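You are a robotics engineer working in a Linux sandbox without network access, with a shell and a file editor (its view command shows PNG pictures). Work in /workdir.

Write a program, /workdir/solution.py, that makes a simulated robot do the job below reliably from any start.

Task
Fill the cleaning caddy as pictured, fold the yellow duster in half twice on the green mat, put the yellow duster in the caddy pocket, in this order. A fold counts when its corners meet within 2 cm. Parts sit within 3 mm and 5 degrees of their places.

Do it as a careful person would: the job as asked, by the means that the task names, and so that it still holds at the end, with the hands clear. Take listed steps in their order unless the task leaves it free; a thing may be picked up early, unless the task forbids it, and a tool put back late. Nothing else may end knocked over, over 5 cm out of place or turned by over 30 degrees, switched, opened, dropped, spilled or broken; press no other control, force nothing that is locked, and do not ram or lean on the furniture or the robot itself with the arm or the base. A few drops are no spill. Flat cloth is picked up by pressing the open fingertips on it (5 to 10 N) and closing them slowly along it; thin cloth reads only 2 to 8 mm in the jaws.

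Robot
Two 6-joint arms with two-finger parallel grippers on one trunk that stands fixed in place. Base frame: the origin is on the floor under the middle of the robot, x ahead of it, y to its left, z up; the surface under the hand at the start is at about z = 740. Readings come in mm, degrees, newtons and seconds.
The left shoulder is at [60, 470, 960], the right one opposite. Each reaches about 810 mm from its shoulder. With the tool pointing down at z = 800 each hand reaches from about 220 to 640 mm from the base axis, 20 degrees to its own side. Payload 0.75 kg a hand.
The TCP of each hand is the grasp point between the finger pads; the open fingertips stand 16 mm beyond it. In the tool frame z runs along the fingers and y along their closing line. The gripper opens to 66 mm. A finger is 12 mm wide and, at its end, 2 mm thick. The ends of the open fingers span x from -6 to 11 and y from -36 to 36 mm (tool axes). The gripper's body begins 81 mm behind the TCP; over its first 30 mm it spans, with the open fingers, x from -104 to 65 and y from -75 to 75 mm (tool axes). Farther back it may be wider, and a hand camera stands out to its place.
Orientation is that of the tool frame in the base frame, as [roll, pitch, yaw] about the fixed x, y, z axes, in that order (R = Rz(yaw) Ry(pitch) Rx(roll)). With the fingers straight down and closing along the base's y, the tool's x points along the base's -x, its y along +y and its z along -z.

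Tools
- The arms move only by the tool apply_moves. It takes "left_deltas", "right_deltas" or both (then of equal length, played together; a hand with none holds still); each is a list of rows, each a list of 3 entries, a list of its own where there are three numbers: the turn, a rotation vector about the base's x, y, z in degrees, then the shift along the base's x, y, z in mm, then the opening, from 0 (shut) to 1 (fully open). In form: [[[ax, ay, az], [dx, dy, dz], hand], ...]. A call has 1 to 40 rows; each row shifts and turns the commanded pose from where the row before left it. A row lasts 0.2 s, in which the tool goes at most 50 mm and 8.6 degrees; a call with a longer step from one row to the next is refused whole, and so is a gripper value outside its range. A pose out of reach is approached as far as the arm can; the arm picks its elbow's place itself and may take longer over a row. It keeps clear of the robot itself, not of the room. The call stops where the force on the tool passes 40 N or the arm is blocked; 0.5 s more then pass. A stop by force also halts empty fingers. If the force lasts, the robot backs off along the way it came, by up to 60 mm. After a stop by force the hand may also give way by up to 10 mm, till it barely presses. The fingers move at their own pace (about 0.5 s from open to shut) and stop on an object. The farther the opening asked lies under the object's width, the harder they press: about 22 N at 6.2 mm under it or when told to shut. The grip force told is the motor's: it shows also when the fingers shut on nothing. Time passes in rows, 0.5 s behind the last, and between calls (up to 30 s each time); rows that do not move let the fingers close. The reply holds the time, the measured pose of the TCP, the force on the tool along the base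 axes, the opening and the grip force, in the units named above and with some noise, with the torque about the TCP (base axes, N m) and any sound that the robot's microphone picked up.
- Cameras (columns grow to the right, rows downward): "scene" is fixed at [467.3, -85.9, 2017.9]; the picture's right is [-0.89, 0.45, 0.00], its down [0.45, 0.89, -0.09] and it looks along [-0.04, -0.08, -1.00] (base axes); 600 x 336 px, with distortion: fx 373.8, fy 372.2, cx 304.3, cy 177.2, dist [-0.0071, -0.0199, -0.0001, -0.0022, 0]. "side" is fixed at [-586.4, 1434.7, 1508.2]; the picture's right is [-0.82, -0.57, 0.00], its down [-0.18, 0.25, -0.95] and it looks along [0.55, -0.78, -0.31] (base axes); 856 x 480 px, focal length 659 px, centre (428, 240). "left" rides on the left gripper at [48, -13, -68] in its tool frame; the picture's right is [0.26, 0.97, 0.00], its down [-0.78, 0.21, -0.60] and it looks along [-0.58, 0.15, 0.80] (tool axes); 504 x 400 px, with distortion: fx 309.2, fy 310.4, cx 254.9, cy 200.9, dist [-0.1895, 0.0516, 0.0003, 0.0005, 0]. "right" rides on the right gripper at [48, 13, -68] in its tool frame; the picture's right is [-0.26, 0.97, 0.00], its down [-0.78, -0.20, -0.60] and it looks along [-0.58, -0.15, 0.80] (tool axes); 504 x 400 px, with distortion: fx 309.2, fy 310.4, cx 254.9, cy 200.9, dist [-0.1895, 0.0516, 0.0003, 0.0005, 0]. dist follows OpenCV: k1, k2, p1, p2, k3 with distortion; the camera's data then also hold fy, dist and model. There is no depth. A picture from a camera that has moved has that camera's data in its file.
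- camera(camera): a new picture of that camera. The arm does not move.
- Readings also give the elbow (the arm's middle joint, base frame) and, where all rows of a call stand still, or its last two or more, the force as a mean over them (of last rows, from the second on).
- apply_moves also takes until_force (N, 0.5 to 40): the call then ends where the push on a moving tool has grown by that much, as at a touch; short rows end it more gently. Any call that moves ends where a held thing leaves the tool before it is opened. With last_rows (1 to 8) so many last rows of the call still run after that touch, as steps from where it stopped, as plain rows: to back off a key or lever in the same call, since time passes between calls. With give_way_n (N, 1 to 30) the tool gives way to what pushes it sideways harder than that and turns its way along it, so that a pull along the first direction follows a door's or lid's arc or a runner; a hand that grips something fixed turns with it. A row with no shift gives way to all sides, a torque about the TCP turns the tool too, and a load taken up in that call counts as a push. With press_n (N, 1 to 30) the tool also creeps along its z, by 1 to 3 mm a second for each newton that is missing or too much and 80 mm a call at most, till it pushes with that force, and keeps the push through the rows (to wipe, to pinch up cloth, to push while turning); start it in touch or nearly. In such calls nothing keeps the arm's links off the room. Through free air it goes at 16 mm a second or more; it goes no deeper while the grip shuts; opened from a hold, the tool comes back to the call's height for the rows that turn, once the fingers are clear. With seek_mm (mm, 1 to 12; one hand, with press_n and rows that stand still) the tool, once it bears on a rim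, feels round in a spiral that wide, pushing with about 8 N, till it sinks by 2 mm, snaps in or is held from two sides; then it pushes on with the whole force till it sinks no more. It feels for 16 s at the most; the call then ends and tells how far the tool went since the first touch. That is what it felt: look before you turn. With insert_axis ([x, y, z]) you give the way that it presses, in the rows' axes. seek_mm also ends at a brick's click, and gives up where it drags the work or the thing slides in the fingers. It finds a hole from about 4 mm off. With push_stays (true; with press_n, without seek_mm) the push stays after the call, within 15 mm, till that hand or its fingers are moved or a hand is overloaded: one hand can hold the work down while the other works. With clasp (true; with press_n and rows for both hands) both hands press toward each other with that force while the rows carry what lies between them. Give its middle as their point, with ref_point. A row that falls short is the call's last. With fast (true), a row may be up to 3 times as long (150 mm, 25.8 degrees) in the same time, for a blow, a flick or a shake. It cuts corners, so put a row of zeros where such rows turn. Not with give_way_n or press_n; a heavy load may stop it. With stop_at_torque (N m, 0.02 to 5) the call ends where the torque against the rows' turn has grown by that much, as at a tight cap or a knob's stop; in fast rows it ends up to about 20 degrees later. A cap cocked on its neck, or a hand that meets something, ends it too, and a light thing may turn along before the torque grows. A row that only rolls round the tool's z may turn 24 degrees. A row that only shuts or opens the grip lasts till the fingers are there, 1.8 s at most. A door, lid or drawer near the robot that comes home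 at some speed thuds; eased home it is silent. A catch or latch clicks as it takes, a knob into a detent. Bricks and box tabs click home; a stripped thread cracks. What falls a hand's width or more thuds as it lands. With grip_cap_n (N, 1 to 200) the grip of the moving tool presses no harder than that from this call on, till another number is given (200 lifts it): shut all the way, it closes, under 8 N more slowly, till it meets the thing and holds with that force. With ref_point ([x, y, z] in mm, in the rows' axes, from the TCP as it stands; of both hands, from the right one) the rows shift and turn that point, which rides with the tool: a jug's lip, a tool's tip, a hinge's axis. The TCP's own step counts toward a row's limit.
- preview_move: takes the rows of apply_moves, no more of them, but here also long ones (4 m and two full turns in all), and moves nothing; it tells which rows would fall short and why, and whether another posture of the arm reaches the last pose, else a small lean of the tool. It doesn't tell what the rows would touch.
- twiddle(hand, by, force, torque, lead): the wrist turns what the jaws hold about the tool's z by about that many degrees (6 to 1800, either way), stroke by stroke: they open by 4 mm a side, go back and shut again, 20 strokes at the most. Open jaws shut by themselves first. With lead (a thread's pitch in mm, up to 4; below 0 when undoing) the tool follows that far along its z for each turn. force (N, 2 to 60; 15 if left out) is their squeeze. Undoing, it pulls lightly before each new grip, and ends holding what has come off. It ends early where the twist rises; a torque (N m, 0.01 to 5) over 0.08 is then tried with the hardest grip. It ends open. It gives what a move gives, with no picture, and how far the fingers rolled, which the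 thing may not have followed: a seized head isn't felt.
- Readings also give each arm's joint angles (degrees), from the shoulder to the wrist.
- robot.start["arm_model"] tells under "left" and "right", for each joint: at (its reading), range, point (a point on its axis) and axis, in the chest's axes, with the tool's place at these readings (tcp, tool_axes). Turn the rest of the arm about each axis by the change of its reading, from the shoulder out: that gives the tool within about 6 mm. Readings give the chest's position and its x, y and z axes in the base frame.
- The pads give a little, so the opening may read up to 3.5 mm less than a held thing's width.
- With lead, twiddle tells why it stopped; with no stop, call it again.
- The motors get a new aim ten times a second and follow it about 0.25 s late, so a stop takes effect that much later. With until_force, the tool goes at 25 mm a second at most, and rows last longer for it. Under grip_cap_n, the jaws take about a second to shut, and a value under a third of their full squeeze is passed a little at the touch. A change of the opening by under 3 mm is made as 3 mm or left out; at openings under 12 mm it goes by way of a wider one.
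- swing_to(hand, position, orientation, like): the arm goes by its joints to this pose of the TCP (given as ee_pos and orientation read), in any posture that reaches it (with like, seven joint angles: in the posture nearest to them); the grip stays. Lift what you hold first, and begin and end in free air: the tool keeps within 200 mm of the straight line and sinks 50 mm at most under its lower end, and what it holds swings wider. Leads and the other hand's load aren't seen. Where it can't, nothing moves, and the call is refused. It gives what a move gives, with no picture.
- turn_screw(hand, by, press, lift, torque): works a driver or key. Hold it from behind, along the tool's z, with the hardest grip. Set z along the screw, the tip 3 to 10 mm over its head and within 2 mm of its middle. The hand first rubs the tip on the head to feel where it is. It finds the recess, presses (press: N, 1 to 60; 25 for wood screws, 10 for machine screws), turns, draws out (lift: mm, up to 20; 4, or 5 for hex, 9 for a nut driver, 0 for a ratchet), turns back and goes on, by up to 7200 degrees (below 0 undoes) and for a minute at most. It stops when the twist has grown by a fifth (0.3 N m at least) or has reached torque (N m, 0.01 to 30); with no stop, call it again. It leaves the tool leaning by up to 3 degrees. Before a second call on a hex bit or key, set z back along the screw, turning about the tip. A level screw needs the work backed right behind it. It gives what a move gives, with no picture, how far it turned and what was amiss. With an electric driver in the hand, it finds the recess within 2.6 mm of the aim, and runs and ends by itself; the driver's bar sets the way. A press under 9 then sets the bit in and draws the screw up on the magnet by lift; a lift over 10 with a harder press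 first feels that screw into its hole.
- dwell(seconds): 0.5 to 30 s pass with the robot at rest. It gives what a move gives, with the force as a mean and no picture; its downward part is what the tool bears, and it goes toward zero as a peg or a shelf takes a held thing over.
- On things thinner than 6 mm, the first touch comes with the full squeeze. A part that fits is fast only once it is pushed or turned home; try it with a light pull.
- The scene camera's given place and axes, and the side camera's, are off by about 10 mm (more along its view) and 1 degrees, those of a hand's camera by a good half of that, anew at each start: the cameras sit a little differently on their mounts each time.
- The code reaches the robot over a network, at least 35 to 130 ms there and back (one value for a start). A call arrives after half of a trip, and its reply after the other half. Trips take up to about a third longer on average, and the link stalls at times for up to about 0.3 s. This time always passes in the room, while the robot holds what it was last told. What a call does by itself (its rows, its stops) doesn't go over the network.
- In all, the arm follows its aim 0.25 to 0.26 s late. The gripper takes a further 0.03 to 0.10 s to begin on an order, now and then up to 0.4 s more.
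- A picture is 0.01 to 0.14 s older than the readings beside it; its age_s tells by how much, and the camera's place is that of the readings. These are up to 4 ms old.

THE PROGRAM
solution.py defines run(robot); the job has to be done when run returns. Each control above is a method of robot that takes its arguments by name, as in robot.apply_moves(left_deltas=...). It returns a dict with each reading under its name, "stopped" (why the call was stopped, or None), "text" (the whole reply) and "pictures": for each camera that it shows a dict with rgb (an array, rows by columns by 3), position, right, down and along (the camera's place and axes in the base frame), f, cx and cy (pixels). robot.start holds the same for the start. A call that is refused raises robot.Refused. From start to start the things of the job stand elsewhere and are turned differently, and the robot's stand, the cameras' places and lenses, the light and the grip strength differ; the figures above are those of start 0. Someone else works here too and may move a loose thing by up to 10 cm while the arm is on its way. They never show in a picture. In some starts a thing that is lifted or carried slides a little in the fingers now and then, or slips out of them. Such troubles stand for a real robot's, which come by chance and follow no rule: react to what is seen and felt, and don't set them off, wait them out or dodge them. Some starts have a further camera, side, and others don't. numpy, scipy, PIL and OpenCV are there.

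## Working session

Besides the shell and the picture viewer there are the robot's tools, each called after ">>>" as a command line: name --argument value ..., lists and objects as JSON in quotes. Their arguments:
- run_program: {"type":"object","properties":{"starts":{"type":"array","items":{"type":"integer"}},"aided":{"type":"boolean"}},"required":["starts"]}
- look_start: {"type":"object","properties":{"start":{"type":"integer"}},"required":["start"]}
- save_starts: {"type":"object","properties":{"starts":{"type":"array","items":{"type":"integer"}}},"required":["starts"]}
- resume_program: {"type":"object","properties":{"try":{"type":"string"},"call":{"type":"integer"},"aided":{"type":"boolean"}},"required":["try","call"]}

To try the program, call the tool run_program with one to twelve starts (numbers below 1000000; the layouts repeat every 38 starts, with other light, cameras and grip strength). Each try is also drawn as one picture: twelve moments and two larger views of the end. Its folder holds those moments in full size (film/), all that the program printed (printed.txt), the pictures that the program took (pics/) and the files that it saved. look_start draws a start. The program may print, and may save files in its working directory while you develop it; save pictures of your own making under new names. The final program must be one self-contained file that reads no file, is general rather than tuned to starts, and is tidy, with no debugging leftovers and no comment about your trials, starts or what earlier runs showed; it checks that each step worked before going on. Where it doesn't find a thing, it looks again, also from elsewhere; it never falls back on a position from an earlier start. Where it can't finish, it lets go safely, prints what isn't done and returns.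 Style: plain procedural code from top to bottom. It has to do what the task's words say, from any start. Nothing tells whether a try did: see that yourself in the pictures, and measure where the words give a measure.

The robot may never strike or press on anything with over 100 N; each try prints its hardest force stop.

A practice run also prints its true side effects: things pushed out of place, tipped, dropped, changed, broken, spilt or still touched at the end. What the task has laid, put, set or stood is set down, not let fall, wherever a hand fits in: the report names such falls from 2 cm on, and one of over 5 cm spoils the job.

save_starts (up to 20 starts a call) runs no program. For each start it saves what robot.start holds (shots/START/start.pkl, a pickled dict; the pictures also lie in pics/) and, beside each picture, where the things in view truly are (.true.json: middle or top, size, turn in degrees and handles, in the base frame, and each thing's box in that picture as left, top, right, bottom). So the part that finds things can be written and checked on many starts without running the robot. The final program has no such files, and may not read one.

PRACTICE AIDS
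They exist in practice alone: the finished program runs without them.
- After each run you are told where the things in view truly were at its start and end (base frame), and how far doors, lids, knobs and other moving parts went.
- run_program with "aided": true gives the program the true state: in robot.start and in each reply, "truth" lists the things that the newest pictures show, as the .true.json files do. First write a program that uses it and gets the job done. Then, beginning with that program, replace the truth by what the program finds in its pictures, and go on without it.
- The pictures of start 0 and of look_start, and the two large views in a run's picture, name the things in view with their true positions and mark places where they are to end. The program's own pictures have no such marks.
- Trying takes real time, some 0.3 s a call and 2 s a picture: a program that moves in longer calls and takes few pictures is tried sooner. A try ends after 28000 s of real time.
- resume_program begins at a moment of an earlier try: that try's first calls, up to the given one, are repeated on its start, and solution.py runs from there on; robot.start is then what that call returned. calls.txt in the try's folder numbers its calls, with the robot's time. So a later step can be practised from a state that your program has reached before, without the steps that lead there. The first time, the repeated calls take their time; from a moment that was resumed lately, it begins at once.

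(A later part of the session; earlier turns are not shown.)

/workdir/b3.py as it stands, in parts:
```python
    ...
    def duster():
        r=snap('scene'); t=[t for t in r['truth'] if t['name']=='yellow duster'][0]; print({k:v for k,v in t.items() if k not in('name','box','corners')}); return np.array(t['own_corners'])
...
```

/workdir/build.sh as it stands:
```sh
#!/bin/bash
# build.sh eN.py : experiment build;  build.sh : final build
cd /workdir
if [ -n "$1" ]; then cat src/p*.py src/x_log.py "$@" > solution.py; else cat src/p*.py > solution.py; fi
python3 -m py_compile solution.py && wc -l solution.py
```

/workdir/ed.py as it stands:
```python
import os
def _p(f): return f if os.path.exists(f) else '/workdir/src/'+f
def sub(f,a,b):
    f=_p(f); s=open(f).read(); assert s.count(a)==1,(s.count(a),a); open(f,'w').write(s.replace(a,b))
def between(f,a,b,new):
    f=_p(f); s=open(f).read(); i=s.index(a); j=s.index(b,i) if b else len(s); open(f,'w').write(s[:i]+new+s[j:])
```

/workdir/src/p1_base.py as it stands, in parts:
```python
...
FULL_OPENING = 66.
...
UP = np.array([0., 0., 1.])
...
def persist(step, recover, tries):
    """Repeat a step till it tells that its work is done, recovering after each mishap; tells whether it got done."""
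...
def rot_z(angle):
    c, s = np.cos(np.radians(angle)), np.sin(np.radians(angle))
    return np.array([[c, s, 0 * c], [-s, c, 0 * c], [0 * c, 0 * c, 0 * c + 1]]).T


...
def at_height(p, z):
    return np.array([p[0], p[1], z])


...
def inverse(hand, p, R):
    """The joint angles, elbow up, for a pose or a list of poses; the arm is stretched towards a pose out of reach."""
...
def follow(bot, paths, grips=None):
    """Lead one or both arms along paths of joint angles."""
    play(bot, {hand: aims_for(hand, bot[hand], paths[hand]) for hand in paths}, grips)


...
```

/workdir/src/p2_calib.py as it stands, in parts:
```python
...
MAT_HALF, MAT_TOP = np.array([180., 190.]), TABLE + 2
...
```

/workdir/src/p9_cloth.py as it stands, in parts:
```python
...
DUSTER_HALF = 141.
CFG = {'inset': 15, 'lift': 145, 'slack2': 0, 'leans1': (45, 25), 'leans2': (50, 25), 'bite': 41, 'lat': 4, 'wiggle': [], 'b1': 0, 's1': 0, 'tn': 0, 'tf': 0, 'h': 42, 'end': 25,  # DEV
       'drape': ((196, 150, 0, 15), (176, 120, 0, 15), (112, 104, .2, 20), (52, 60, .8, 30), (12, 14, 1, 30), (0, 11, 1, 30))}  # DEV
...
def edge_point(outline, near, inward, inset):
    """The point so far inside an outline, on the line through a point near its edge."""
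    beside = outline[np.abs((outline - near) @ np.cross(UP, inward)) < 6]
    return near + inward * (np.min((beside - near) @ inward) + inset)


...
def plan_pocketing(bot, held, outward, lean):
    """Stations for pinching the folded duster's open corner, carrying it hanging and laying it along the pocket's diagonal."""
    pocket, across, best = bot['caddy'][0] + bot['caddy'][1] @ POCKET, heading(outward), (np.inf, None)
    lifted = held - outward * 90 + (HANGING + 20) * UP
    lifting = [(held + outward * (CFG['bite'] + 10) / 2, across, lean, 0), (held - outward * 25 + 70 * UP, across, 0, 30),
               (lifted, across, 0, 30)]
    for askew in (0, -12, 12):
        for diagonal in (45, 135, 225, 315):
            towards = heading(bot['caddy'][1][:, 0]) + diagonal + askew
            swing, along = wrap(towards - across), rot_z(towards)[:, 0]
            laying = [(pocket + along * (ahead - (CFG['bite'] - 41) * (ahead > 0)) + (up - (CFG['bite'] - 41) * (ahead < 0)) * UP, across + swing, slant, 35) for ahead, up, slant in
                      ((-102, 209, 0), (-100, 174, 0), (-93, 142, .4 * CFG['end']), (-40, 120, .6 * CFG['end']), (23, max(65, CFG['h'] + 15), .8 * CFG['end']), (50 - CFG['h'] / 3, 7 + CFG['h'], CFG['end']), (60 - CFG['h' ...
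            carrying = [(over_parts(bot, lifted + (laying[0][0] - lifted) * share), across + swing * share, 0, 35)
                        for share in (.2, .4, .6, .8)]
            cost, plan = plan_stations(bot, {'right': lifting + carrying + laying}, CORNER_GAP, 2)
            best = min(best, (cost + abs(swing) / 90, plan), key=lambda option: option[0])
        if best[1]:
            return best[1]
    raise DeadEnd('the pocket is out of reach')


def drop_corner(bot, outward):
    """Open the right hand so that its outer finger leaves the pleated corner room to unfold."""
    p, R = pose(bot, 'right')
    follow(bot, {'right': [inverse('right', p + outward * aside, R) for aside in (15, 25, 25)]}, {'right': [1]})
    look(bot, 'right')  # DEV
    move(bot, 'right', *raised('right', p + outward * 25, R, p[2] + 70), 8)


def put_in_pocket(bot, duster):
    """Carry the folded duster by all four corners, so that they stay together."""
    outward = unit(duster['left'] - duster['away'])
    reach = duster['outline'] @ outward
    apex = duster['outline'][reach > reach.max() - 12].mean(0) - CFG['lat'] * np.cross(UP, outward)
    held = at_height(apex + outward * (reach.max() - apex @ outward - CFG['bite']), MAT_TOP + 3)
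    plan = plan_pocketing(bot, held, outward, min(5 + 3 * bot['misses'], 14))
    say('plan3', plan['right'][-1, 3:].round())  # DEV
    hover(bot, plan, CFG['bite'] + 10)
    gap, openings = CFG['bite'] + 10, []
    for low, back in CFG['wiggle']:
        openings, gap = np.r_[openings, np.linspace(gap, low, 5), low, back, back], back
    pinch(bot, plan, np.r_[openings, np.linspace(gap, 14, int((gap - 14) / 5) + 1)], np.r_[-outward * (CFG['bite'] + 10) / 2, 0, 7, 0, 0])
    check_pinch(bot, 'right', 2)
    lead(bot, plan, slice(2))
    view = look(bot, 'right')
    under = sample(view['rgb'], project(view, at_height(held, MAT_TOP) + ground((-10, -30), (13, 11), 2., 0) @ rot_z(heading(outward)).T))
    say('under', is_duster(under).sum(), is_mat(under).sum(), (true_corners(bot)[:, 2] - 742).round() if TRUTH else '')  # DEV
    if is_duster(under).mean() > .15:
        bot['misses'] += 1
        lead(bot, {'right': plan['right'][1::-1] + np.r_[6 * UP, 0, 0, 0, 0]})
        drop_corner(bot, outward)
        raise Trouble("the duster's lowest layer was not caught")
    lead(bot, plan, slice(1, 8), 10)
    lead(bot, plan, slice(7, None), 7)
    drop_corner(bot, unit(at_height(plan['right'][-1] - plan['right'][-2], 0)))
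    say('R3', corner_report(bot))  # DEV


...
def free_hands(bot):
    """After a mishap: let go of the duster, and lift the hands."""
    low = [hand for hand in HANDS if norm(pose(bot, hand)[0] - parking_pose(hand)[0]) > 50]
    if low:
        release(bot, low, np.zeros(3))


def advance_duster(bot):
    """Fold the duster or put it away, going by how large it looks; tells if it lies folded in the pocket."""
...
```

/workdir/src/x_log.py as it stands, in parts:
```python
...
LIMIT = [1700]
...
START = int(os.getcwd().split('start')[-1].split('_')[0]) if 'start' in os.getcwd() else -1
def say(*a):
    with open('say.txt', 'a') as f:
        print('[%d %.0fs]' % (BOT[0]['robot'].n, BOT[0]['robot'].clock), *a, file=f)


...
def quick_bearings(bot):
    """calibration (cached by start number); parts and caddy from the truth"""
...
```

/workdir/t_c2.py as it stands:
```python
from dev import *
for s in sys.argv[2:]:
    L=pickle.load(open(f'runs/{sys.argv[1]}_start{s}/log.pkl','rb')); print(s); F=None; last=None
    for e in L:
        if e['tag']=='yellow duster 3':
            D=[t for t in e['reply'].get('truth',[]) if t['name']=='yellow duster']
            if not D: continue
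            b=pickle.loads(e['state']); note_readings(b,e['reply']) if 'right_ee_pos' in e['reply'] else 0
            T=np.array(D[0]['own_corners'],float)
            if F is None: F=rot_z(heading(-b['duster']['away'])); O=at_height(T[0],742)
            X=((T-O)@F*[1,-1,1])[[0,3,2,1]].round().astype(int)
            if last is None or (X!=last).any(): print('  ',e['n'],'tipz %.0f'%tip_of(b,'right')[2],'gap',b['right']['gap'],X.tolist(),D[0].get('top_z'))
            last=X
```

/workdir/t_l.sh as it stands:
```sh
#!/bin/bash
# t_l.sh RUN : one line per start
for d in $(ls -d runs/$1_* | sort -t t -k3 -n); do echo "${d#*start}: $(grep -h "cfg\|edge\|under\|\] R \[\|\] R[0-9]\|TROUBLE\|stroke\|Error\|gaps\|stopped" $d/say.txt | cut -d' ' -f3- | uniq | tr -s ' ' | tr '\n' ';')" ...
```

```bash
cd /workdir && cat src/p1_base.py
```

```text
"""Fill the cleaning caddy, fold the duster twice and lay it in the caddy's pocket.

Lengths are in mm and angles in degrees. A pose is a position and a rotation matrix in the base frame.
"""
from functools import cache
from itertools import product

import cv2
import numpy as np
from scipy.spatial import cKDTree
from scipy.spatial.transform import Rotation

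# ---------------------------------------------------------------- the robot

HANDS = ('left', 'right')
SHOULDER = {'left': np.array([60., 470., 960.]), 'right': np.array([60., -470., 960.])}
SENSE = {'left': -1, 'right': 1}
UPPER_ARM, FOREARM, WRIST_TO_TCP = np.array([59.55, 0., 300.]), 300., 199.7
JOINT_LOW = np.array([-150., -45., 22., -100., 6., -168.])
JOINT_HIGH = np.array([150., 71.5, 165., 100., 120., 168.])
CAMERA_AT = {'left': np.array([47.3, -12.6, -67.]), 'right': np.array([47.5, 12.6, -68.6])}
CAMERA_TURN = {'left': [-31.155, -23.985, 72.43], 'right': [-25.677, -33.36, 100.8]}
FULL_OPENING = 66.
# The likely size of an arm's errors: its joints (6), its camera's place and turn (3 + 3), its foot's place and lean (3 + 2).
ERROR_SPREAD = np.array([1., .4, .4, 2.5, 1.5, 2.5, 4, 4, 4, .35, .35, .1, 3.5, 3.5, 1.2, .3, .3])
UP = np.array([0., 0., 1.])
TABLE = 740.


class Trouble(Exception):
    """A step did not work."""


class DeadEnd(Trouble):
    """A step did not work, and wouldn't if it were repeated."""


def persist(step, recover, tries):
    """Repeat a step till it tells that its work is done, recovering after each mishap; tells whether it got done."""
    mishap = False
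    for _ in range(tries):
        try:
            if mishap:
                recover()
            mishap = False
            if step():
                return True
        except Trouble as trouble:
            print(f'Mishap: {trouble}')
            say('TROUBLE', trouble)  # DEV
            mishap = True
            if isinstance(trouble, DeadEnd):
                break
    return False


# ---------------------------------------------------------------- geometry

def rot_z(angle):
    c, s = np.cos(np.radians(angle)), np.sin(np.radians(angle))
    return np.array([[c, s, 0 * c], [-s, c, 0 * c], [0 * c, 0 * c, 0 * c + 1]]).T


def rot_y(angle):
    c, s = np.cos(np.radians(angle)), np.sin(np.radians(angle))
    return np.array([[c, 0 * c, -s], [0 * c, 0 * c + 1, 0 * c], [s, 0 * c, c]]).T


def turn(vector):
    return Rotation.from_rotvec(vector, degrees=True).as_matrix()


def turn_of(R):
    return Rotation.from_matrix(R).as_rotvec(degrees=True)


def norm(v):
    return np.sqrt(np.einsum('...i,...i', v, v))


def unit(v):
    return v / np.maximum(norm(v), 1e-9)[..., None]


def heading(v):
    return np.degrees(np.arctan2(v[1], v[0]))


def wrap(angle, period=360.):
    return (angle + period / 2) % period - period / 2


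def at_height(p, z):
    return np.array([p[0], p[1], z])


def compose(outer, inner):
    return outer[0] + outer[1] @ inner[0], outer[1] @ inner[1]


def invert(frame):
    return -frame[0] @ frame[1], frame[1].T


def refine(misfit, x, prior, spread, tolerance, noise):
    """One Gauss-Newton step on x; misfits well beyond the tolerance count for little."""
    now = misfit(x)
    slopes = np.array([(misfit(x + step) - now) * 1e3 for step in np.diag(spread) / 1e3]).reshape(len(x), -1)
    weighted = slopes / (1 + (now / tolerance) ** 2) / noise ** 2
    return x - spread * np.linalg.solve(weighted @ slopes.T + np.eye(len(x)), weighted @ now + (x - prior) / spread)


def tool_frame(towards, tilt=0., roll=0.):
    """Fingers down, leaning by tilt to point towards a heading; with no roll they close across that heading."""
    return rot_z(towards) @ rot_y(180 - tilt) @ rot_z(roll)


def forward(hand, q):
    """The tool's pose at these joint angles."""
    s = SENSE[hand]
    R = rot_z(s * q[0]) @ rot_y(q[1])
    p = SHOULDER[hand] + R @ UPPER_ARM
    R = R @ rot_y(q[2])
    p = p + R[:, 2] * FOREARM
    R = R @ rot_z(s * q[3]) @ rot_y(q[4]) @ rot_z(s * q[5])
    return p + R[:, 2] * WRIST_TO_TCP, R


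def inverse(hand, p, R):
    """The joint angles, elbow up, for a pose or a list of poses; the arm is stretched towards a pose out of reach."""
    s = SENSE[hand]
    x, y, z = (p - R[..., 2] * WRIST_TO_TCP - SHOULDER[hand]).T
    upper, crank = norm(UPPER_ARM), np.arctan2(UPPER_ARM[0], UPPER_ARM[2])
    bend = np.arccos(np.clip((x * x + y * y + z * z - upper ** 2 - FOREARM ** 2) / (2 * upper * FOREARM), -1, 1))
    lean = np.arctan2(np.hypot(x, y), z) - np.arctan2(FOREARM * np.sin(bend), upper + FOREARM * np.cos(bend))
    M = (np.swapaxes(R, -1, -2) @ rot_z(heading((x, y))) @ rot_y(np.degrees(lean + bend))).T
    return np.degrees([s * np.arctan2(y, x), lean - crank, bend + crank, s * np.arctan2(M[1, 2], M[0, 2]),
                       np.arccos(np.clip(M[2, 2], -1, 1)), s * np.arctan2(M[2, 1], -M[2, 0])]).T


def joint_room(hand, p, R):
    """By how many degrees the joints stay inside their comfortable range at this pose; below 0 if they don't."""
    q = inverse(hand, p, R)
    return np.minimum(q - JOINT_LOW, JOINT_HIGH - q).min(-1)


# ---------------------------------------------------------------- moving

def note_readings(bot, reply):
    for hand in HANDS:
        R = Rotation.from_euler('xyz', reply[hand + '_orientation'], degrees=True).as_matrix()
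        bot[hand].update(read=inverse(hand, np.array(reply[hand + '_ee_pos']), R), gap=reply[hand + '_opening'],
                         squeeze=reply[hand + '_grip_force'], force=np.array(reply[hand + '_wrist_force']))
    bot['stopped'] = reply['stopped']


def wake(robot):
    """The program's picture of the robot: for each arm its readings, its last command and its calibration."""
    bot = {'robot': robot, 'gains': {}, 'misses': 0}
    for hand in HANDS:
        bot[hand] = {'errors': 0 * ERROR_SPREAD, 'grip': 1., 'holds': None, 'load': (), 'width': 0.}
    note_readings(bot, robot.start)
    for hand in HANDS:
        anchor(bot, hand)
    return bot


def friction_leads(q):
    """How far each joint's command leads its reading while it turns backward and forward; the shoulder's load adds to it."""
    upper, fore, tool = np.sin(np.radians([q[1] + 11, q[1] + q[2], q[1] + q[2] + q[4]]))
    return np.array([[-.14, -.35 - 1.35 * upper - .7 * fore - .15 * tool, -.8, -.1, -.2, -.15],
                     [.14, -.05 - .35 * upper - .1 * tool, -.1, .1, .22, .15]])


def anchor(bot, hand):
    """Rows only shift the command, so set it outright, to where the hand is now."""
    arm = bot[hand]
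    arm['aim'] = arm['read'] + friction_leads(arm['read']).mean(0)
    p, R = forward(hand, arm['aim'])
    angles = Rotation.from_matrix(R).as_euler('xyz', degrees=True)
    try:
        note_readings(bot, bot['robot'].swing_to(hand=hand, position=p.tolist(), orientation=angles.tolist(),
                                                 like=np.insert(arm['read'], 2, 0).tolist()))
    except bot['robot'].Refused:
        arm['aim'] = arm['read']


def true_pose(hand, read, errors):
    p, R = forward(hand, read + errors[:6])
    lean = turn([*errors[15:], 0])
    return SHOULDER[hand] + errors[12:15] + lean @ (p - SHOULDER[hand]), lean @ R


def reading_for(hand, p, R, errors):
    lean = turn([*errors[15:], 0])
    return inverse(hand, SHOULDER[hand] + (p - SHOULDER[hand] - errors[12:15]) @ lean, lean.T @ R) - errors[:6]


def pose(bot, hand):
    return true_pose(hand, bot[hand]['read'], bot[hand]['errors'])


def joints(bot, hand):
    """The joint angles that would put a faultless arm's tool where this one's is."""
    return inverse(hand, *pose(bot, hand))


def steps(count):
    """Fractions of a way that start and end gently."""
    t = np.arange(1, count + 1) / count
    return t - .6 * np.sin(2 * np.pi * t) / (2 * np.pi)


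def line(hand, start, end, pace=25.):
    """Joint angles, one set a row, along the straight way between two poses."""
    (p, R), (p_end, R_end) = start, end
    spin = turn_of(R_end @ R.T)
    count = int(max(1, np.ceil(max(norm(p_end - p) / pace, norm(spin) / 5))))
    return [inverse(hand, p + (p_end - p) * t, turn(spin * t) @ R) for t in steps(count)]


def arc(hand, q, q_end, pace=28.):
    """Joint angles, one set a row, turning all joints evenly."""
    poses = [forward(hand, q + (q_end - q) * t) for t in np.linspace(0, 1, 7)]
    length = sum(norm(b[0] - a[0]) for a, b in zip(poses, poses[1:]))
    angle = sum(norm(turn_of(b[1] @ a[1].T)) for a, b in zip(poses, poses[1:]))
    return [q + (q_end - q) * t for t in steps(int(max(1, np.ceil(max(length / pace, angle / 12)))))]


def aims_for(hand, arm, path):
    """The commands that make the soft, sticking joints follow a path."""
    at, aim, aims = arm['read'].copy(), arm['aim'].copy(), []
    for q in path:
        wanted = reading_for(hand, *forward(hand, q), arm['errors'])
        moves, leads = np.abs(wanted - at) > .04, friction_leads(wanted)
        aim[moves] = (wanted + np.where(wanted > at, leads[1], leads[0]))[moves]
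        at[moves] = wanted[moves]
        aims.append(aim.copy())
    return aims


def row_between(hand, q, q_next, grip):
    (p, R), (p_next, R_next) = forward(hand, q), forward(hand, q_next)
    return [turn_of(R_next @ R.T).tolist(), (p_next - p).tolist(), float(grip)]


def astray(arm):
    """Whether an arm's joints are farther from their command than friction and a touch explain."""
    lead, leads = arm['aim'] - arm['read'], friction_leads(arm['read'])
    return np.max(np.maximum(lead - leads[1], leads[0] - lead) / [1, 1, 1, 2, 2, 2]) > 3


def play(bot, aims, grips=None):
    """Send lists of commanded joint angles, and of openings, to one or both arms."""
    count = max(len(a) for a in aims.values())
    rows, last = {hand: [] for hand in aims}, {hand: bot[hand]['aim'] for hand in aims}
    for i in range(count):
        goal = {hand: aims[hand][min(i, len(aims[hand]) - 1)] for hand in aims}
        whole = [row_between(hand, last[hand], goal[hand], 0) for hand in aims]
        parts = int(max(1, np.ceil(max(max(norm(spin) / 8, norm(shift) / 46) for spin, shift, _ in whole))))
        for hand in aims:
            if grips and hand in grips:
                bot[hand]['grip'] = grips[hand][min(i, len(grips[hand]) - 1)]
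            between = np.linspace(last[hand], goal[hand], parts + 1)
            rows[hand] += [row_between(hand, a, b, bot[hand]['grip']) for a, b in zip(between, between[1:])]
        last = goal
    for hand in aims:
        bot[hand]['aim'] = last[hand]
    for first in range(0, len(rows[hand]), 40):
        deltas = {hand + '_deltas': rows[hand][first:first + 40] for hand in aims}
        note_readings(bot, bot['robot'].apply_moves(**deltas))
        if bot['stopped']:
            break
    lost = [hand for hand in aims if bot['stopped'] or astray(bot[hand])]
    short = any(norm(forward(hand, last[hand])[0] - forward(hand, bot[hand]['read'])[0]) > 25 for hand in lost)
    reason = bot['stopped'] or short and 'an arm fell short of its goal'
    for hand in lost:
        say('   anchor', hand, bot[hand]['aim'] - bot[hand]['read'])  # DEV
        anchor(bot, hand)
    if reason:
        raise Trouble(reason)


def follow(bot, paths, grips=None):
    """Lead one or both arms along paths of joint angles."""
    play(bot, {hand: aims_for(hand, bot[hand], paths[hand]) for hand in paths}, grips)


def move(bot, hand, p, R, pace=25.):
    follow(bot, {hand: line(hand, pose(bot, hand), (p, R), pace)})


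def settle(bot, hand, p, R, within, tries=3):
    """Nudge the joints until the tool is truly at this pose."""
    arm = bot[hand]
    for _ in range(tries):
        if norm(pose(bot, hand)[0] - p) < within:
            return
        off = reading_for(hand, p, R, arm['errors']) - arm['read']
        lead, leads = arm['aim'] - arm['read'], friction_leads(arm['read'])
        lead = np.where(off > 0, np.maximum(lead, leads[1] - .1), np.minimum(lead, leads[0] + .1))
        play(bot, {hand: [np.where(np.abs(off) > [.05, .05, .08, .12, .12, .3], arm['read'] + off + lead, arm['aim'])]})


def set_grip(bot, hand, gap, rows=1):
    grips = np.linspace(bot[hand]['grip'], np.clip(gap / FULL_OPENING, 0, 1), rows + 1)[1:]
    play(bot, {hand: [bot[hand]['aim']] * rows}, {hand: grips})


# ---------------------------------------------------------------- seeing

def camera_pose(hand, read, errors):
    p, R = true_pose(hand, read, errors)
    return p + R @ (CAMERA_AT[hand] + errors[6:9]), R @ turn(errors[9:12]) @ turn(CAMERA_TURN[hand])


def place_camera(view, errors):
    p, R = true_pose(view['camera'], view['read'], errors)
    view['p'], view['R'] = camera_pose(view['camera'], view['read'], errors)
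    view['mount'] = ((view['p'] - p) @ R, R.T @ view['R'])


def view_of(bot, camera, picture):
    axes = np.array([picture['right'], picture['down'], picture['along']], float).T
    rgb = cv2.GaussianBlur(picture['rgb'].astype(np.float32), (0, 0), .7) * bot['gains'].get(camera, 1)
    view = {'camera': camera, 'rgb': rgb,
            'p': np.array(picture['position'], float), 'R': Rotation.from_matrix(axes).as_matrix(),
            'f': np.array([picture['f'], picture.get('fy', picture['f'])]),
            'c': np.array([picture['cx'], picture['cy']]), 'dist': np.array(picture.get('dist', np.zeros(5)), float)}
    if camera in HANDS:
        R = view['R'] @ turn(CAMERA_TURN[camera]).T
        view['read'] = inverse(camera, view['p'] - R @ CAMERA_AT[camera], R)
        view['gap'] = bot[camera]['gap']
        place_camera(view, bot[camera]['errors'])
    elif camera in bot:
        view['p'], view['R'] = bot[camera]
    return view


def look(bot, camera):
    return view_of(bot, camera, bot['robot'].camera(camera=camera)['pictures'][camera])


def project(view, points):
    """Pixels of points in the base frame; points far outside the view land far outside the picture."""
    local = (points - view['p']) @ view['R']
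    x, y = (local[..., i] / np.maximum(local[..., 2], 1e-3) for i in (0, 1))
    r2 = np.minimum(x * x + y * y, 2.5)
    k1, k2, p1, p2, k3 = view['dist']
    gain = 1 + r2 * (k1 + r2 * (k2 + r2 * k3))
    bent = np.stack([x * gain + 2 * p1 * x * y + p2 * (r2 + 2 * x * x),
                     y * gain + 2 * p2 * x * y + p1 * (r2 + 2 * y * y)], -1)
    return np.clip(bent * view['f'] + view['c'], -1e4, 1e4)


def rays(view, pixels):
    """Directions of pixels in the camera's axes."""
    K = np.array([[view['f'][0], 0, view['c'][0]], [0, view['f'][1], view['c'][1]], [0, 0, 1]])
    flat = cv2.undistortPointsIter(np.asarray(pixels, float).reshape(-1, 1, 2), K, view['dist'], None, None,
                                   (cv2.TERM_CRITERIA_COUNT, 20, 0))[:, 0]
    return np.c_[flat, np.ones(len(flat))]


def on_level(p, directions, z):
    return p + directions * ((z - p[2]) / np.minimum(directions[..., 2], -1e-3))[..., None]


def sample(image, pixels, outside=0.):
    """Values of an image at pixels of any shape."""
    flat = pixels.reshape(-1, 2).astype(np.float32)
    padded = np.concatenate([flat, np.zeros((-len(flat) % 1024, 2), np.float32)]).reshape(-1, 1024, 2)
    values = cv2.remap(image, padded, None, cv2.INTER_LINEAR, borderValue=(outside,) * 4)
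    return values.reshape((-1,) + image.shape[2:])[:len(flat)].reshape(pixels.shape[:-1] + image.shape[2:])
```

```bash
cd /workdir && ./t_l.sh 043 | cut -c1-260; f=$(ls -d runs/043_* | head -1)/solution.py; sed -n '/^def plan_edge/,/^def overhang/p' $f | head -70; tail -15 $f
```

```text
1: cfg 16 12 1;gaps 2.5 2.5;R1 [12 -2] [ 1 -3];gaps 6.2 5.0;gaps 2.2;gaps 2.0;
15: cfg 16 12 1;gaps 2.3 2.1;R1 [ 9 -3] [ 3 -3];gaps 3.1 1.8;gaps 1.6;gaps 2.1;
22: cfg 16 12 1;gaps 2.2 5.0;R1 [ 8 -5] [ 4 -5];gaps 3.4 7.2;gaps 1.8;gaps 1.9;
2: cfg 20 20 0;gaps 2.2 2.9;R1 [ 8 -3] [-1 -2];gaps 4.6 2.4;gaps 2.0;gaps 1.8;
13: cfg 20 20 0;gaps 2.4 3.1;R1 [ 6 -2] [-1 -3];gaps 5.3 2.7;gaps 4.8;gaps 3.1;
20: cfg 20 20 0;gaps 4.0 4.3;R1 [ 9 -3] [ 3 -3];gaps 5.9 3.1;gaps 2.0;
4: cfg 26 12 1;gaps 4.1 2.2;R1 [ 7 -4] [ 3 -3];gaps 6.0 1.9;gaps 1.9;
7: cfg 26 12 1;gaps 2.2 2.2;R1 [ 8 -4] [ 3 -3];gaps 3.3 2.0;gaps 2.0;gaps 3.7;
16: cfg 26 12 1;gaps 2.2 2.2;R1 [12 -2] [-2 -1];gaps 4.5 2.0;gaps 5.0;gaps 6.7;
0: cfg 38 10 1;gaps 5.3 2.3;R1 [ 7 -2] [ 0 -2];gaps 3.4 3.4;gaps 9.1;gaps 6.5;
9: cfg 38 10 1;gaps 4.2 4.2;R1 [ 7 -2] [-3 -2];gaps 3.8 2.2;gaps 3.2;gaps 8.3;
19: cfg 38 10 1;gaps 2.2 2.2;R1 [13 -2] [ 3 -1];gaps 5.5 1.8;gaps 8.2;gaps 3.7;
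def plan_edge(bot, held, outward, gap, pocket, headings, V):
    across, best = heading(outward), (np.inf, None)
    L = 141 - V['bite'] / 2
    lifted = held - outward * 60 + (L + 35) * UP
    lifting = [(held + outward * gap / 2, across, 0, 0), (held - outward * 15 + 60 * UP, across, 0, 30), (lifted, across, 0, 30)]
    end = 72 - V['bite'] / 2
    for askew in (0, -8, 8):
        for towards in headings:
            towards = towards + askew
            swing, along = wrap(towards - across), rot_z(towards)[:, 0]
            laying = [(pocket + along * (end - back) + up * UP, across + swing, lean, 35) for back, up, lean in
                      ((L + 22, L + 60, 10), (L + 22, L + 12, 15), (L + 12, L - 12, 15), (.8 * L, .76 * L, 15), (.37 * L, .43 * L, 20), (12, 16, 25), (0, 13, 25))]
            carrying = [(over_parts(bot, lifted + (laying[0][0] - lifted) * share), across + swing * share, 0, 35)
                        for share in (.2, .4, .6, .8)]
            cost, plan = plan_stations(bot, {'right': lifting + carrying + laying}, gap)
            best = min(best, (cost + abs(swing) / 90, plan), key=lambda option: option[0])
        if best[1]:
            return best[1]
    raise Trouble('the pocket is out of reach')


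def edge_report(bot, outward):
    T = true_corners(bot)
    D = (T[[0, 3, 2]] - T[1]) @ rot_z(heading(outward))
    return '%s %s z%.0f max %.0f' % (D[:, 0].round().astype(int), D[:, 1].round().astype(int), T[:, 2].max(), max(norm(a - b) for a in T for b in T))


def by_edge(bot, duster, real, V):
    outward = duster['away']
    say('E', edge_report(bot, outward))
    held, gap = at_height(edge_point(duster['outline'], duster['corners'][2:].mean(0), -outward, V['bite']), MAT_TOP + 3), V['bite'] + V['out']
    if real:
        target, headings = bot['caddy'][0] + bot['caddy'][1] @ POCKET, heading(bot['caddy'][1][:, 0]) + np.array([0, 90, 180, 270])
    else:
        target, headings = at_height(duster['corners'].mean(0), MAT_TOP), [15]
    plan = plan_edge(bot, held, outward, gap, target, headings, V)
    say('plan3', plan['right'][-1, 3:].round())
    pinch(bot, plan, gap, np.r_[-outward * gap / 2 * V['mode'], 0, 0, 0, 0])
    lead(bot, plan, slice(8), 10)
    T = true_corners(bot)
    say('hang', ((T[[0, 3, 2, 1]] - tip_of(bot, 'right')) @ rot_z(plan['right'][7, 3])).round().astype(int).tolist(), bot['right']['gap'])
    look(bot, 'scene')
    lead(bot, plan, slice(7, None), 7)
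    release(bot, ['right'], rot_z(plan['right'][-1, 3])[:, 0])
    inspect(bot, 'right', target, facing('right', target), 230, obstacles(bot))
    say('E', edge_report(bot, rot_z(plan['right'][-1, 3])[:, 0]))
    say('at', ((true_corners(bot).mean(0) - target) @ rot_z(plan['right'][-1, 3])).round())


def experiment(bot):
    k = STARTS.index(START)
    LIMIT[0] = 600
    V = VARIANTS[k % 4]
    say('cfg', *V.values())
    quick_bearings(bot)
    TAG[0] = 'yellow duster 1'
    fold_once(bot, see_duster(bot))
    TAG[0] = 'yellow duster 2'
    fold_again(bot, see_duster(bot))
    TAG[0] = 'yellow duster 3'
    for real in (0, 1):
        duster = see_duster(bot)
        by_edge(bot, duster, real, V)

def experiment(bot):
    k = STARTS.index(START)
    LIMIT[0] = 600
    V = VARIANTS[k % 4]
    say('cfg', *V.values())
    quick_bearings(bot)
    TAG[0] = 'yellow duster 1'
    fold_once(bot, see_duster(bot))
    TAG[0] = 'yellow duster 2'
    fold_again(bot, see_duster(bot))
    TAG[0] = 'yellow duster 3'
    for real in (0, 1):
        duster = see_duster(bot)
        by_edge(bot, duster, real, V)
```

```bash
cd /workdir && python3 t_c2.py 051 155 162 1 19 | cut -c1-150
```

```text
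155
   34 tipz 786 gap 55.1 [[0, 0, 1], [3, -4, 1], [10, -1, 4], [3, -2, 7]] 769.0
   38 tipz 744 gap 6.6 [[-25, -22, 9], [-22, -26, 7], [-19, -28, 7], [-13, -24, 32]] 776.0
   39 tipz 817 gap 6.3 [[-47, -43, 84], [-45, -48, 80], [-41, -50, 81], [-39, -50, 107]] 849.0
   41 tipz 944 gap 6.3 [[-173, -408, 211], [-171, -412, 207], [-168, -414, 208], [-164, -413, 234]] 976.0
   42 tipz 951 gap 6.3 [[-194, -481, 218], [-191, -485, 214], [-189, -488, 214], [-182, -483, 239]] 982.0
   43 tipz 788 gap 6.3 [[-106, -379, 56], [-101, -381, 50], [-99, -383, 53], [-106, -395, 75]] 817.0
   44 tipz 788 gap 66.0 [[-72, -327, 5], [-66, -351, 5], [-60, -340, 9], [-62, -341, 12]] 772.0
162
   40 tipz 786 gap 54.8 [[0, 0, 1], [8, -7, 2], [13, -1, 3], [8, -5, 7]] 766.0
   45 tipz 744 gap 4.4 [[-26, -24, 6], [-20, -30, 4], [-18, -30, 10], [-15, -30, 23]] 774.0
   46 tipz 815 gap 4.2 [[-47, -48, 77], [-41, -53, 74], [-40, -55, 81], [-39, -55, 94]] 844.0
   47 tipz 815 gap 4.2 [[-47, -48, 77], [-41, -53, 75], [-40, -55, 81], [-39, -55, 94]] 844.0
   48 tipz 951 gap 4.2 [[-33, -363, 214], [-26, -366, 211], [-23, -367, 218], [-22, -367, 230]] 981.0
   50 tipz 772 gap 4.2 [[22, -229, 36], [30, -231, 33], [31, -236, 38], [29, -242, 49]] 795.0
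   51 tipz 771 gap 66.0 [[31, -181, 6], [46, -198, 5], [51, -186, 11], [46, -192, 14]] 768.0
1
   37 tipz 785 gap 62.2 [[0, 0, 1], [8, -8, 2], [12, -3, 4], [3, -5, 7]] 765.0
   43 tipz 744 gap 27.7 [[2, 6, 1], [9, -4, 1], [9, -4, 3], [8, -1, 14]] 767.0
   44 tipz 744 gap 27.7 [[3, 5, 1], [8, -5, 1], [9, -4, 3], [8, -1, 14]] 768.0
   45 tipz 744 gap 7.0 [[-30, -27, 4], [-23, -33, 3], [-22, -34, 5], [-19, -29, 25]] 776.0
   46 tipz 815 gap 3.6 [[-14, -7, 3], [-46, -57, 74], [-46, -58, 77], [-48, -56, 93]] 845.0
   48 tipz 752 gap 3.6 [[-13, -5, 2], [-30, -40, 11], [-29, -40, 13], [-28, -35, 30]] 782.0
   49 tipz 752 gap 65.8 [[-13, -5, 1], [-9, -21, 1], [-4, -11, 3], [-9, -9, 8]] 766.0
   58 tipz 745 gap 5.9 [[-41, -41, 4], [-31, -48, 2], [-32, -47, 10], [-32, -41, 22]] 775.0
   59 tipz 816 gap 3.6 [[-59, -68, 78], [-51, -75, 74], [-51, -75, 82], [-54, -72, 95]] 847.0
   60 tipz 816 gap 3.6 [[-59, -68, 78], [-51, -75, 74], [-51, -75, 83], [-54, -72, 95]] 847.0
   61 tipz 940 gap 3.6 [[-153, -435, 204], [-143, -440, 200], [-143, -440, 209], [-148, -438, 221]] 973.0
   62 tipz 943 gap 3.6 [[-161, -480, 207], [-152, -485, 203], [-152, -485, 212], [-156, -483, 224]] 976.0
   63 tipz 787 gap 3.6 [[-96, -359, 49], [-87, -366, 46], [-86, -362, 54], [-88, -355, 65]] 817.0
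   64 tipz 788 gap 65.5 [[-79, -324, 6], [-68, -351, 5], [-65, -333, 10], [-74, -333, 14]] 772.0
19
   36 tipz 784 gap 54.8 [[0, 0, 1], [6, -5, 2], [10, 1, 4], [2, -2, 7]] 766.0
   39 tipz 743 gap 31.3 [[4, 5, 1], [7, -1, 1], [8, -1, 4], [7, 4, 22]] 768.0
   40 tipz 744 gap 31.1 [[4, 5, 1], [7, -2, 1], [7, -2, 4], [7, 3, 23]] 768.0
   41 tipz 744 gap 4.6 [[-28, -22, 5], [-23, -27, 4], [-21, -28, 10], [-22, -22, 35]] 777.0
   42 tipz 814 gap 4.3 [[-48, -45, 77], [-43, -49, 74], [-42, -51, 81], [-47, -49, 105]] 847.0
   44 tipz 941 gap 4.3 [[-79, -428, 203], [-75, -432, 201], [-72, -434, 208], [-79, -432, 232]] 974.0
   45 tipz 949 gap 4.3 [[-74, -557, 212], [-69, -560, 209], [-66, -562, 216], [-72, -561, 240]] 982.0
   46 tipz 790 gap 4.3 [[6, -443, 53], [13, -446, 51], [12, -451, 56], [-2, -460, 73]] 815.0
   47 tipz 791 gap 66.0 [[27, -395, 8], [41, -415, 5], [46, -405, 16], [37, -406, 21]] 769.0
```

```bash
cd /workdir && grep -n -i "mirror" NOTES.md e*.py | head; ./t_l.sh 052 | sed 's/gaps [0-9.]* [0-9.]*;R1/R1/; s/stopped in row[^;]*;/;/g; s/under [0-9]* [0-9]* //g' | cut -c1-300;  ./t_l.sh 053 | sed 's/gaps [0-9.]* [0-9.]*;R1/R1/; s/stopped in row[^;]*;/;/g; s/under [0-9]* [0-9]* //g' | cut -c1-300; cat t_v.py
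```

```text
7: cfg 0;R1 [ 1 -3] [-6 -3];edge 4.0;gaps 5.1 2.0;R [ 7 12 4] [-8 0 -3] z749 max 12;gaps 5.1;[77. 98. 81. 75.];R3 [2 9 0] [-19 -11 -10] z760 max 19
168: cfg 0;R1 [10 -1] [-6 -2];edge 3.0;gaps 3.1 2.0;R [ 6 12 9] [-2 2 -3] z749 max 12;gaps 3.9;[ 1. 85. 78. 73.];TROUBLE the duster's lowest layer was not caught;R [-5 10 6] [-11 2 -11] z753 max 20;pinch stopped ; the commanded pose is now the measured one;gaps 4.5;[ 1. 85. 78. 72.];TROUBLE the dust
170: cfg 0;R1 [ 3 -4] [-6 -3];edge 2.0;gaps 3.0 1.8;R [ 8 12 7] [-7 -1 -6] z750 max 12;gaps 4.8;[ 80. 101. 82. 75.];R3 [ 7 14 11] [-23 -13 -15] z762 max 24
19: cfg 1;R1 [ 6 -3] [-3 -2];edge -0.5;gaps 6.4 1.9;R [11 14 7] [-13 -5 -7] z749 max 17;gaps 4.6;[75. 98. 80. 72.];R3 [ 9 15 11] [-25 -12 -13] z760 max 26
155: cfg 1;R1 [ 1 -3] [-7 -2];edge 2.0;gaps 5.9 2.0;R [4 8 3] [ 4 4 -1] z750 max 10;gaps 4.6;[ 75. 104. 98. 78.];R3 [-1 6 1] [-1 4 4] z763 max 17
175: cfg 1;R1 [ 2 -4] [-1 -4];edge 0.5;gaps 6.6 5.9;R [ 5 10 0] [-6 -2 -2] z749 max 11;gaps 6.9;[77. 86. 81. 75.];R3 [-3 5 -2] [-19 -8 -8] z764 max 20
0: cfg 2;R1 [ 5 -4] [-2 -3];edge -1.0;gaps 6.1 6.1;R [3 8 2] [-6 -6 -7] z749 max 10;gaps 4.6;[ 78. 102. 98. 78.];R3 [ 8 12 2] [-17 -9 -9] z762 max 19
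22: cfg 2;R1 [ 4 -2] [-7 -2];edge 2.0;gaps 3.2 1.9;R [12 16 9] [-6 -3 -6] z749 max 16;gaps 4.3;[ 81. 104. 82. 75.];R3 [ 7 17 11] [-15 -4 -5] z761 max 20
162: cfg 2;R1 [ 4 -2] [-6 -3];edge 0.5;gaps 2.8 1.8;R [ 6 10 4] [-5 1 -6] z749 max 11;gaps 5.2;[ 73. 100. 79. 72.];R3 [ 6 16 12] [-27 -13 -13] z757 max 28
1: cfg 3;R1 [ 5 -4] [-5 -3];edge 1.5;gaps 3.6 3.1;R [ 5 10 3] [ 0 -1 -3] z749 max 10;pinch stopped ; the commanded pose is now the measured one;gaps 8.7;[ 1. 17. 15. 2.];TROUBLE the duster's lowest layer was not caught;R [-1 10 5] [-6 -1 -3] z758 max 17;TROUBLE the pocket is out of reach;
9: cfg 3;R1 [ 5 -3] [-6 -2];edge 0.5;gaps 3.2 1.9;R [ 7 14 5] [-6 -4 -5] z749 max 15;gaps 9.0;[ 1. 104. 83. 1.];TROUBLE the duster's lowest layer was not caught;R [ 3 12 9] [-9 -6 0] z758 max 18;gaps 7.4;[ 1. 17. 11. 1.];TROUBLE the duster's lowest layer was not caught;
154: cfg 3;R1 [ 3 -2] [-6 -1];edge 1.0;pinch stopped ; the commanded pose is now the measured one;gaps 5.5 2.0;R [ 5 11 5] [-5 0 -6] z749 max 12;gaps 9.5;[ 2. 97. 81. 73.];TROUBLE the duster's lowest layer was not caught;R [ 0 10 6] [-12 -6 -4] z756 max 16;gaps 8.8;[ 2. 15. 15. 1.];TROUBLE the duste
7: cfg 0;R1 [ 2 -3] [-6 -4];edge 3.5;gaps 4.6 3.1;R [3 8 2] [1 5 2] z749 max 10;gaps 4.4;[ 1. 96. 75. 80.];TROUBLE the duster's lowest layer was not caught;
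168: cfg 0;R1 [ 3 -2] [-6 -2];edge 4.0;gaps 3.1 3.1;R [ 6 10 2] [ 0 1 -1] z749 max 11;gaps 3.6;[ 76. 102. 94. 76.];R3 [-1 15 12] [-10 -9 -13] z756 max 18;
170: cfg 0;R1 [ 4 -3] [-6 -2];edge 2.0;gaps 4.6 2.0;R [ 3 12 4] [-7 -9 -9] z750 max 15;gaps 4.5;[ 81. 100. 95. 77.];R3 [ 5 10 2] [-7 -4 -6] z762 max 15;
19: cfg 1;R1 [ 8 -2] [-1 -1];edge -4.5;gaps 3.1 2.2;R [ 9 14 9] [-13 -6 -8] z749 max 16;gaps 4.0;[ 1. 99. 93. 78.];TROUBLE the duster's lowest layer was not caught;
155: cfg 1;R1 [ 5 -2] [-6 -2];edge -0.5;gaps 5.0 5.3;R [ 5 12 3] [-7 -4 -4] z749 max 13;gaps 4.6;[ 3. 101. 93. 82.];TROUBLE the duster's lowest layer was not caught;
175: cfg 1;R1 [ 2 -4] [-4 -4];edge 0.5;gaps 5.9 2.0;R [2 9 3] [-2 -2 -4] z749 max 10;gaps 5.0;[ 77. 101. 94. 85.];R3 [6 9 4] [-10 -9 -8] z757 max 15;
0: cfg 2;R1 [ 5 -3] [-2 -2];edge -0.5;gaps 6.5 1.9;R [ 9 12 5] [-7 -9 -9] z750 max 15;gaps 4.9;[ 80. 100. 95. 74.];R3 [ 4 11 5] [-18 -13 -11] z762 max 22;
22: cfg 2;R1 [ 3 -3] [-7 -3];edge 2.5;gaps 3.2 4.5;R [ 8 11 4] [-4 1 -4] z749 max 12;gaps 5.0;[ 80. 103. 95. 77.];R3 [ 9 16 12] [-18 -8 -10] z761 max 21;
162: cfg 2;R1 [ 3 -2] [-7 -3];edge 2.5;gaps 2.8 3.6;R [3 9 6] [-1 6 -1] z749 max 11;gaps 3.2;[ 1. 99. 95. 82.];TROUBLE the duster's lowest layer was not caught;
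1: cfg 3;R1 [ 6 -3] [-5 -2];edge 1.0;gaps 3.4 3.4;R [ 9 13 5] [-7 -4 -7] z749 max 14;gaps 4.8;[ 75. 102. 78. 73.];R3 [ 3 11 5] [-17 -5 -3] z763 max 21;
9: cfg 3;R1 [ 3 -3] [-5 -2];edge 0.5;gaps 3.2 1.9;R [ 3 10 3] [-1 1 -1] z749 max 11;gaps 4.8;[ 73. 103. 79. 74.];R3 [ 2 13 8] [-19 -9 -7] z762 max 20;
154: cfg 3;R1 [ 4 -2] [-6 -2];edge 1.5;gaps 4.6 2.0;R [ 6 13 4] [-6 -5 -7] z749 max 14;gaps 4.4;[ 77. 102. 80. 75.];R3 [11 15 8] [-16 -10 -9] z761 max 20;
from dev import *
ims=[]
for s in sys.argv[2:]:
    L=pickle.load(open(f'runs/{sys.argv[1]}_start{s}/log.pkl','rb'))
    E=[e for e in L if e['tag']=='yellow duster 3' and e['call']=='camera' and 'right' in e['reply']['pictures']]
    row=[]
    for e in (E[0],E[-1]):
        im=e['reply']['pictures']['right']['rgb'].copy()
        row.append(im)
    im=np.vstack(row); cv2.putText(im,s,(5,25),0,.8,(255,0,0),2); ims.append(im)
cv2.imwrite('/tmp/v.png',np.hstack(ims)[...,::-1])
```

```bash
cd /workdir && cp -r src src_bak_ctx11 && cat > /tmp/e.py <<'EOF'
from ed import *
f='src/p9_cloth.py'
sub(f,"'h': 42, 'end': 25,","'h': 42, 'end': 25, 'swing': 0, 'stage': [], 'peel': 7,")
sub(f,"""            laying = [(pocket + along * (ahead""","""            along = rot_z(towards - CFG['swing'])[:, 0]
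            laying = [(pocket + along * (ahead""")
sub(f,"diagonal + askew\n","diagonal + askew + CFG['swing']\n")
sub(f,"""    follow(bot, {'right': [inverse('right', p + outward * aside""","""    for gap in CFG['stage']:
        follow(bot, {'right': [inverse('right', p, R)] * 3}, {'right': [gap / FULL_OPENING]})
    follow(bot, {'right': [inverse('right', p + outward * aside""")
sub(f,"""    held = at_height(apex + outward * (reach.max() - apex @ outward - CFG['bite']), MAT_TOP + 3)
""","""    held = at_height(apex + outward * (reach.max() - apex @ outward - CFG['bite']), MAT_TOP + 3)
    if CFG['swing']:
        apex = duster['outline'][reach > reach.max() - 12].mean(0)
        apex += outward * (reach.max() - apex @ outward)
        outward = rot_z(CFG['swing']) @ outward
        held = at_height(edge_point(duster['outline'], apex - CFG['lat'] * np.cross(UP, outward), -outward, CFG['bite']), MAT_TOP + 3)
""")
sub(f,"2, 0, 7, 0, 0])","2, 0, CFG['peel'], 0, 0])")
EOF
PYTHONPATH=. python3 /tmp/e.py && cat > e37.py <<'EOF'


def experiment(bot):
    LIMIT[0] = 400
    k = STARTS.index(START) % 4
    CFG.update([dict(swing=-45, lat=20, bite=38), dict(swing=-22, lat=10, bite=40), dict(swing=25, lat=-3, bite=44), dict(lat=5, stage=[11, 16, 24])][k])
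    quick_bearings(bot)
    say('cfg', k)
    persist(lambda: advance_duster(bot), lambda: free_hands(bot), 3)


STARTS = [3, 155, 162, 154, 170, 175, 0, 1, 7, 19, 22, 9]
EOF
./build.sh e37.py
```

```text
2250 solution.py
```

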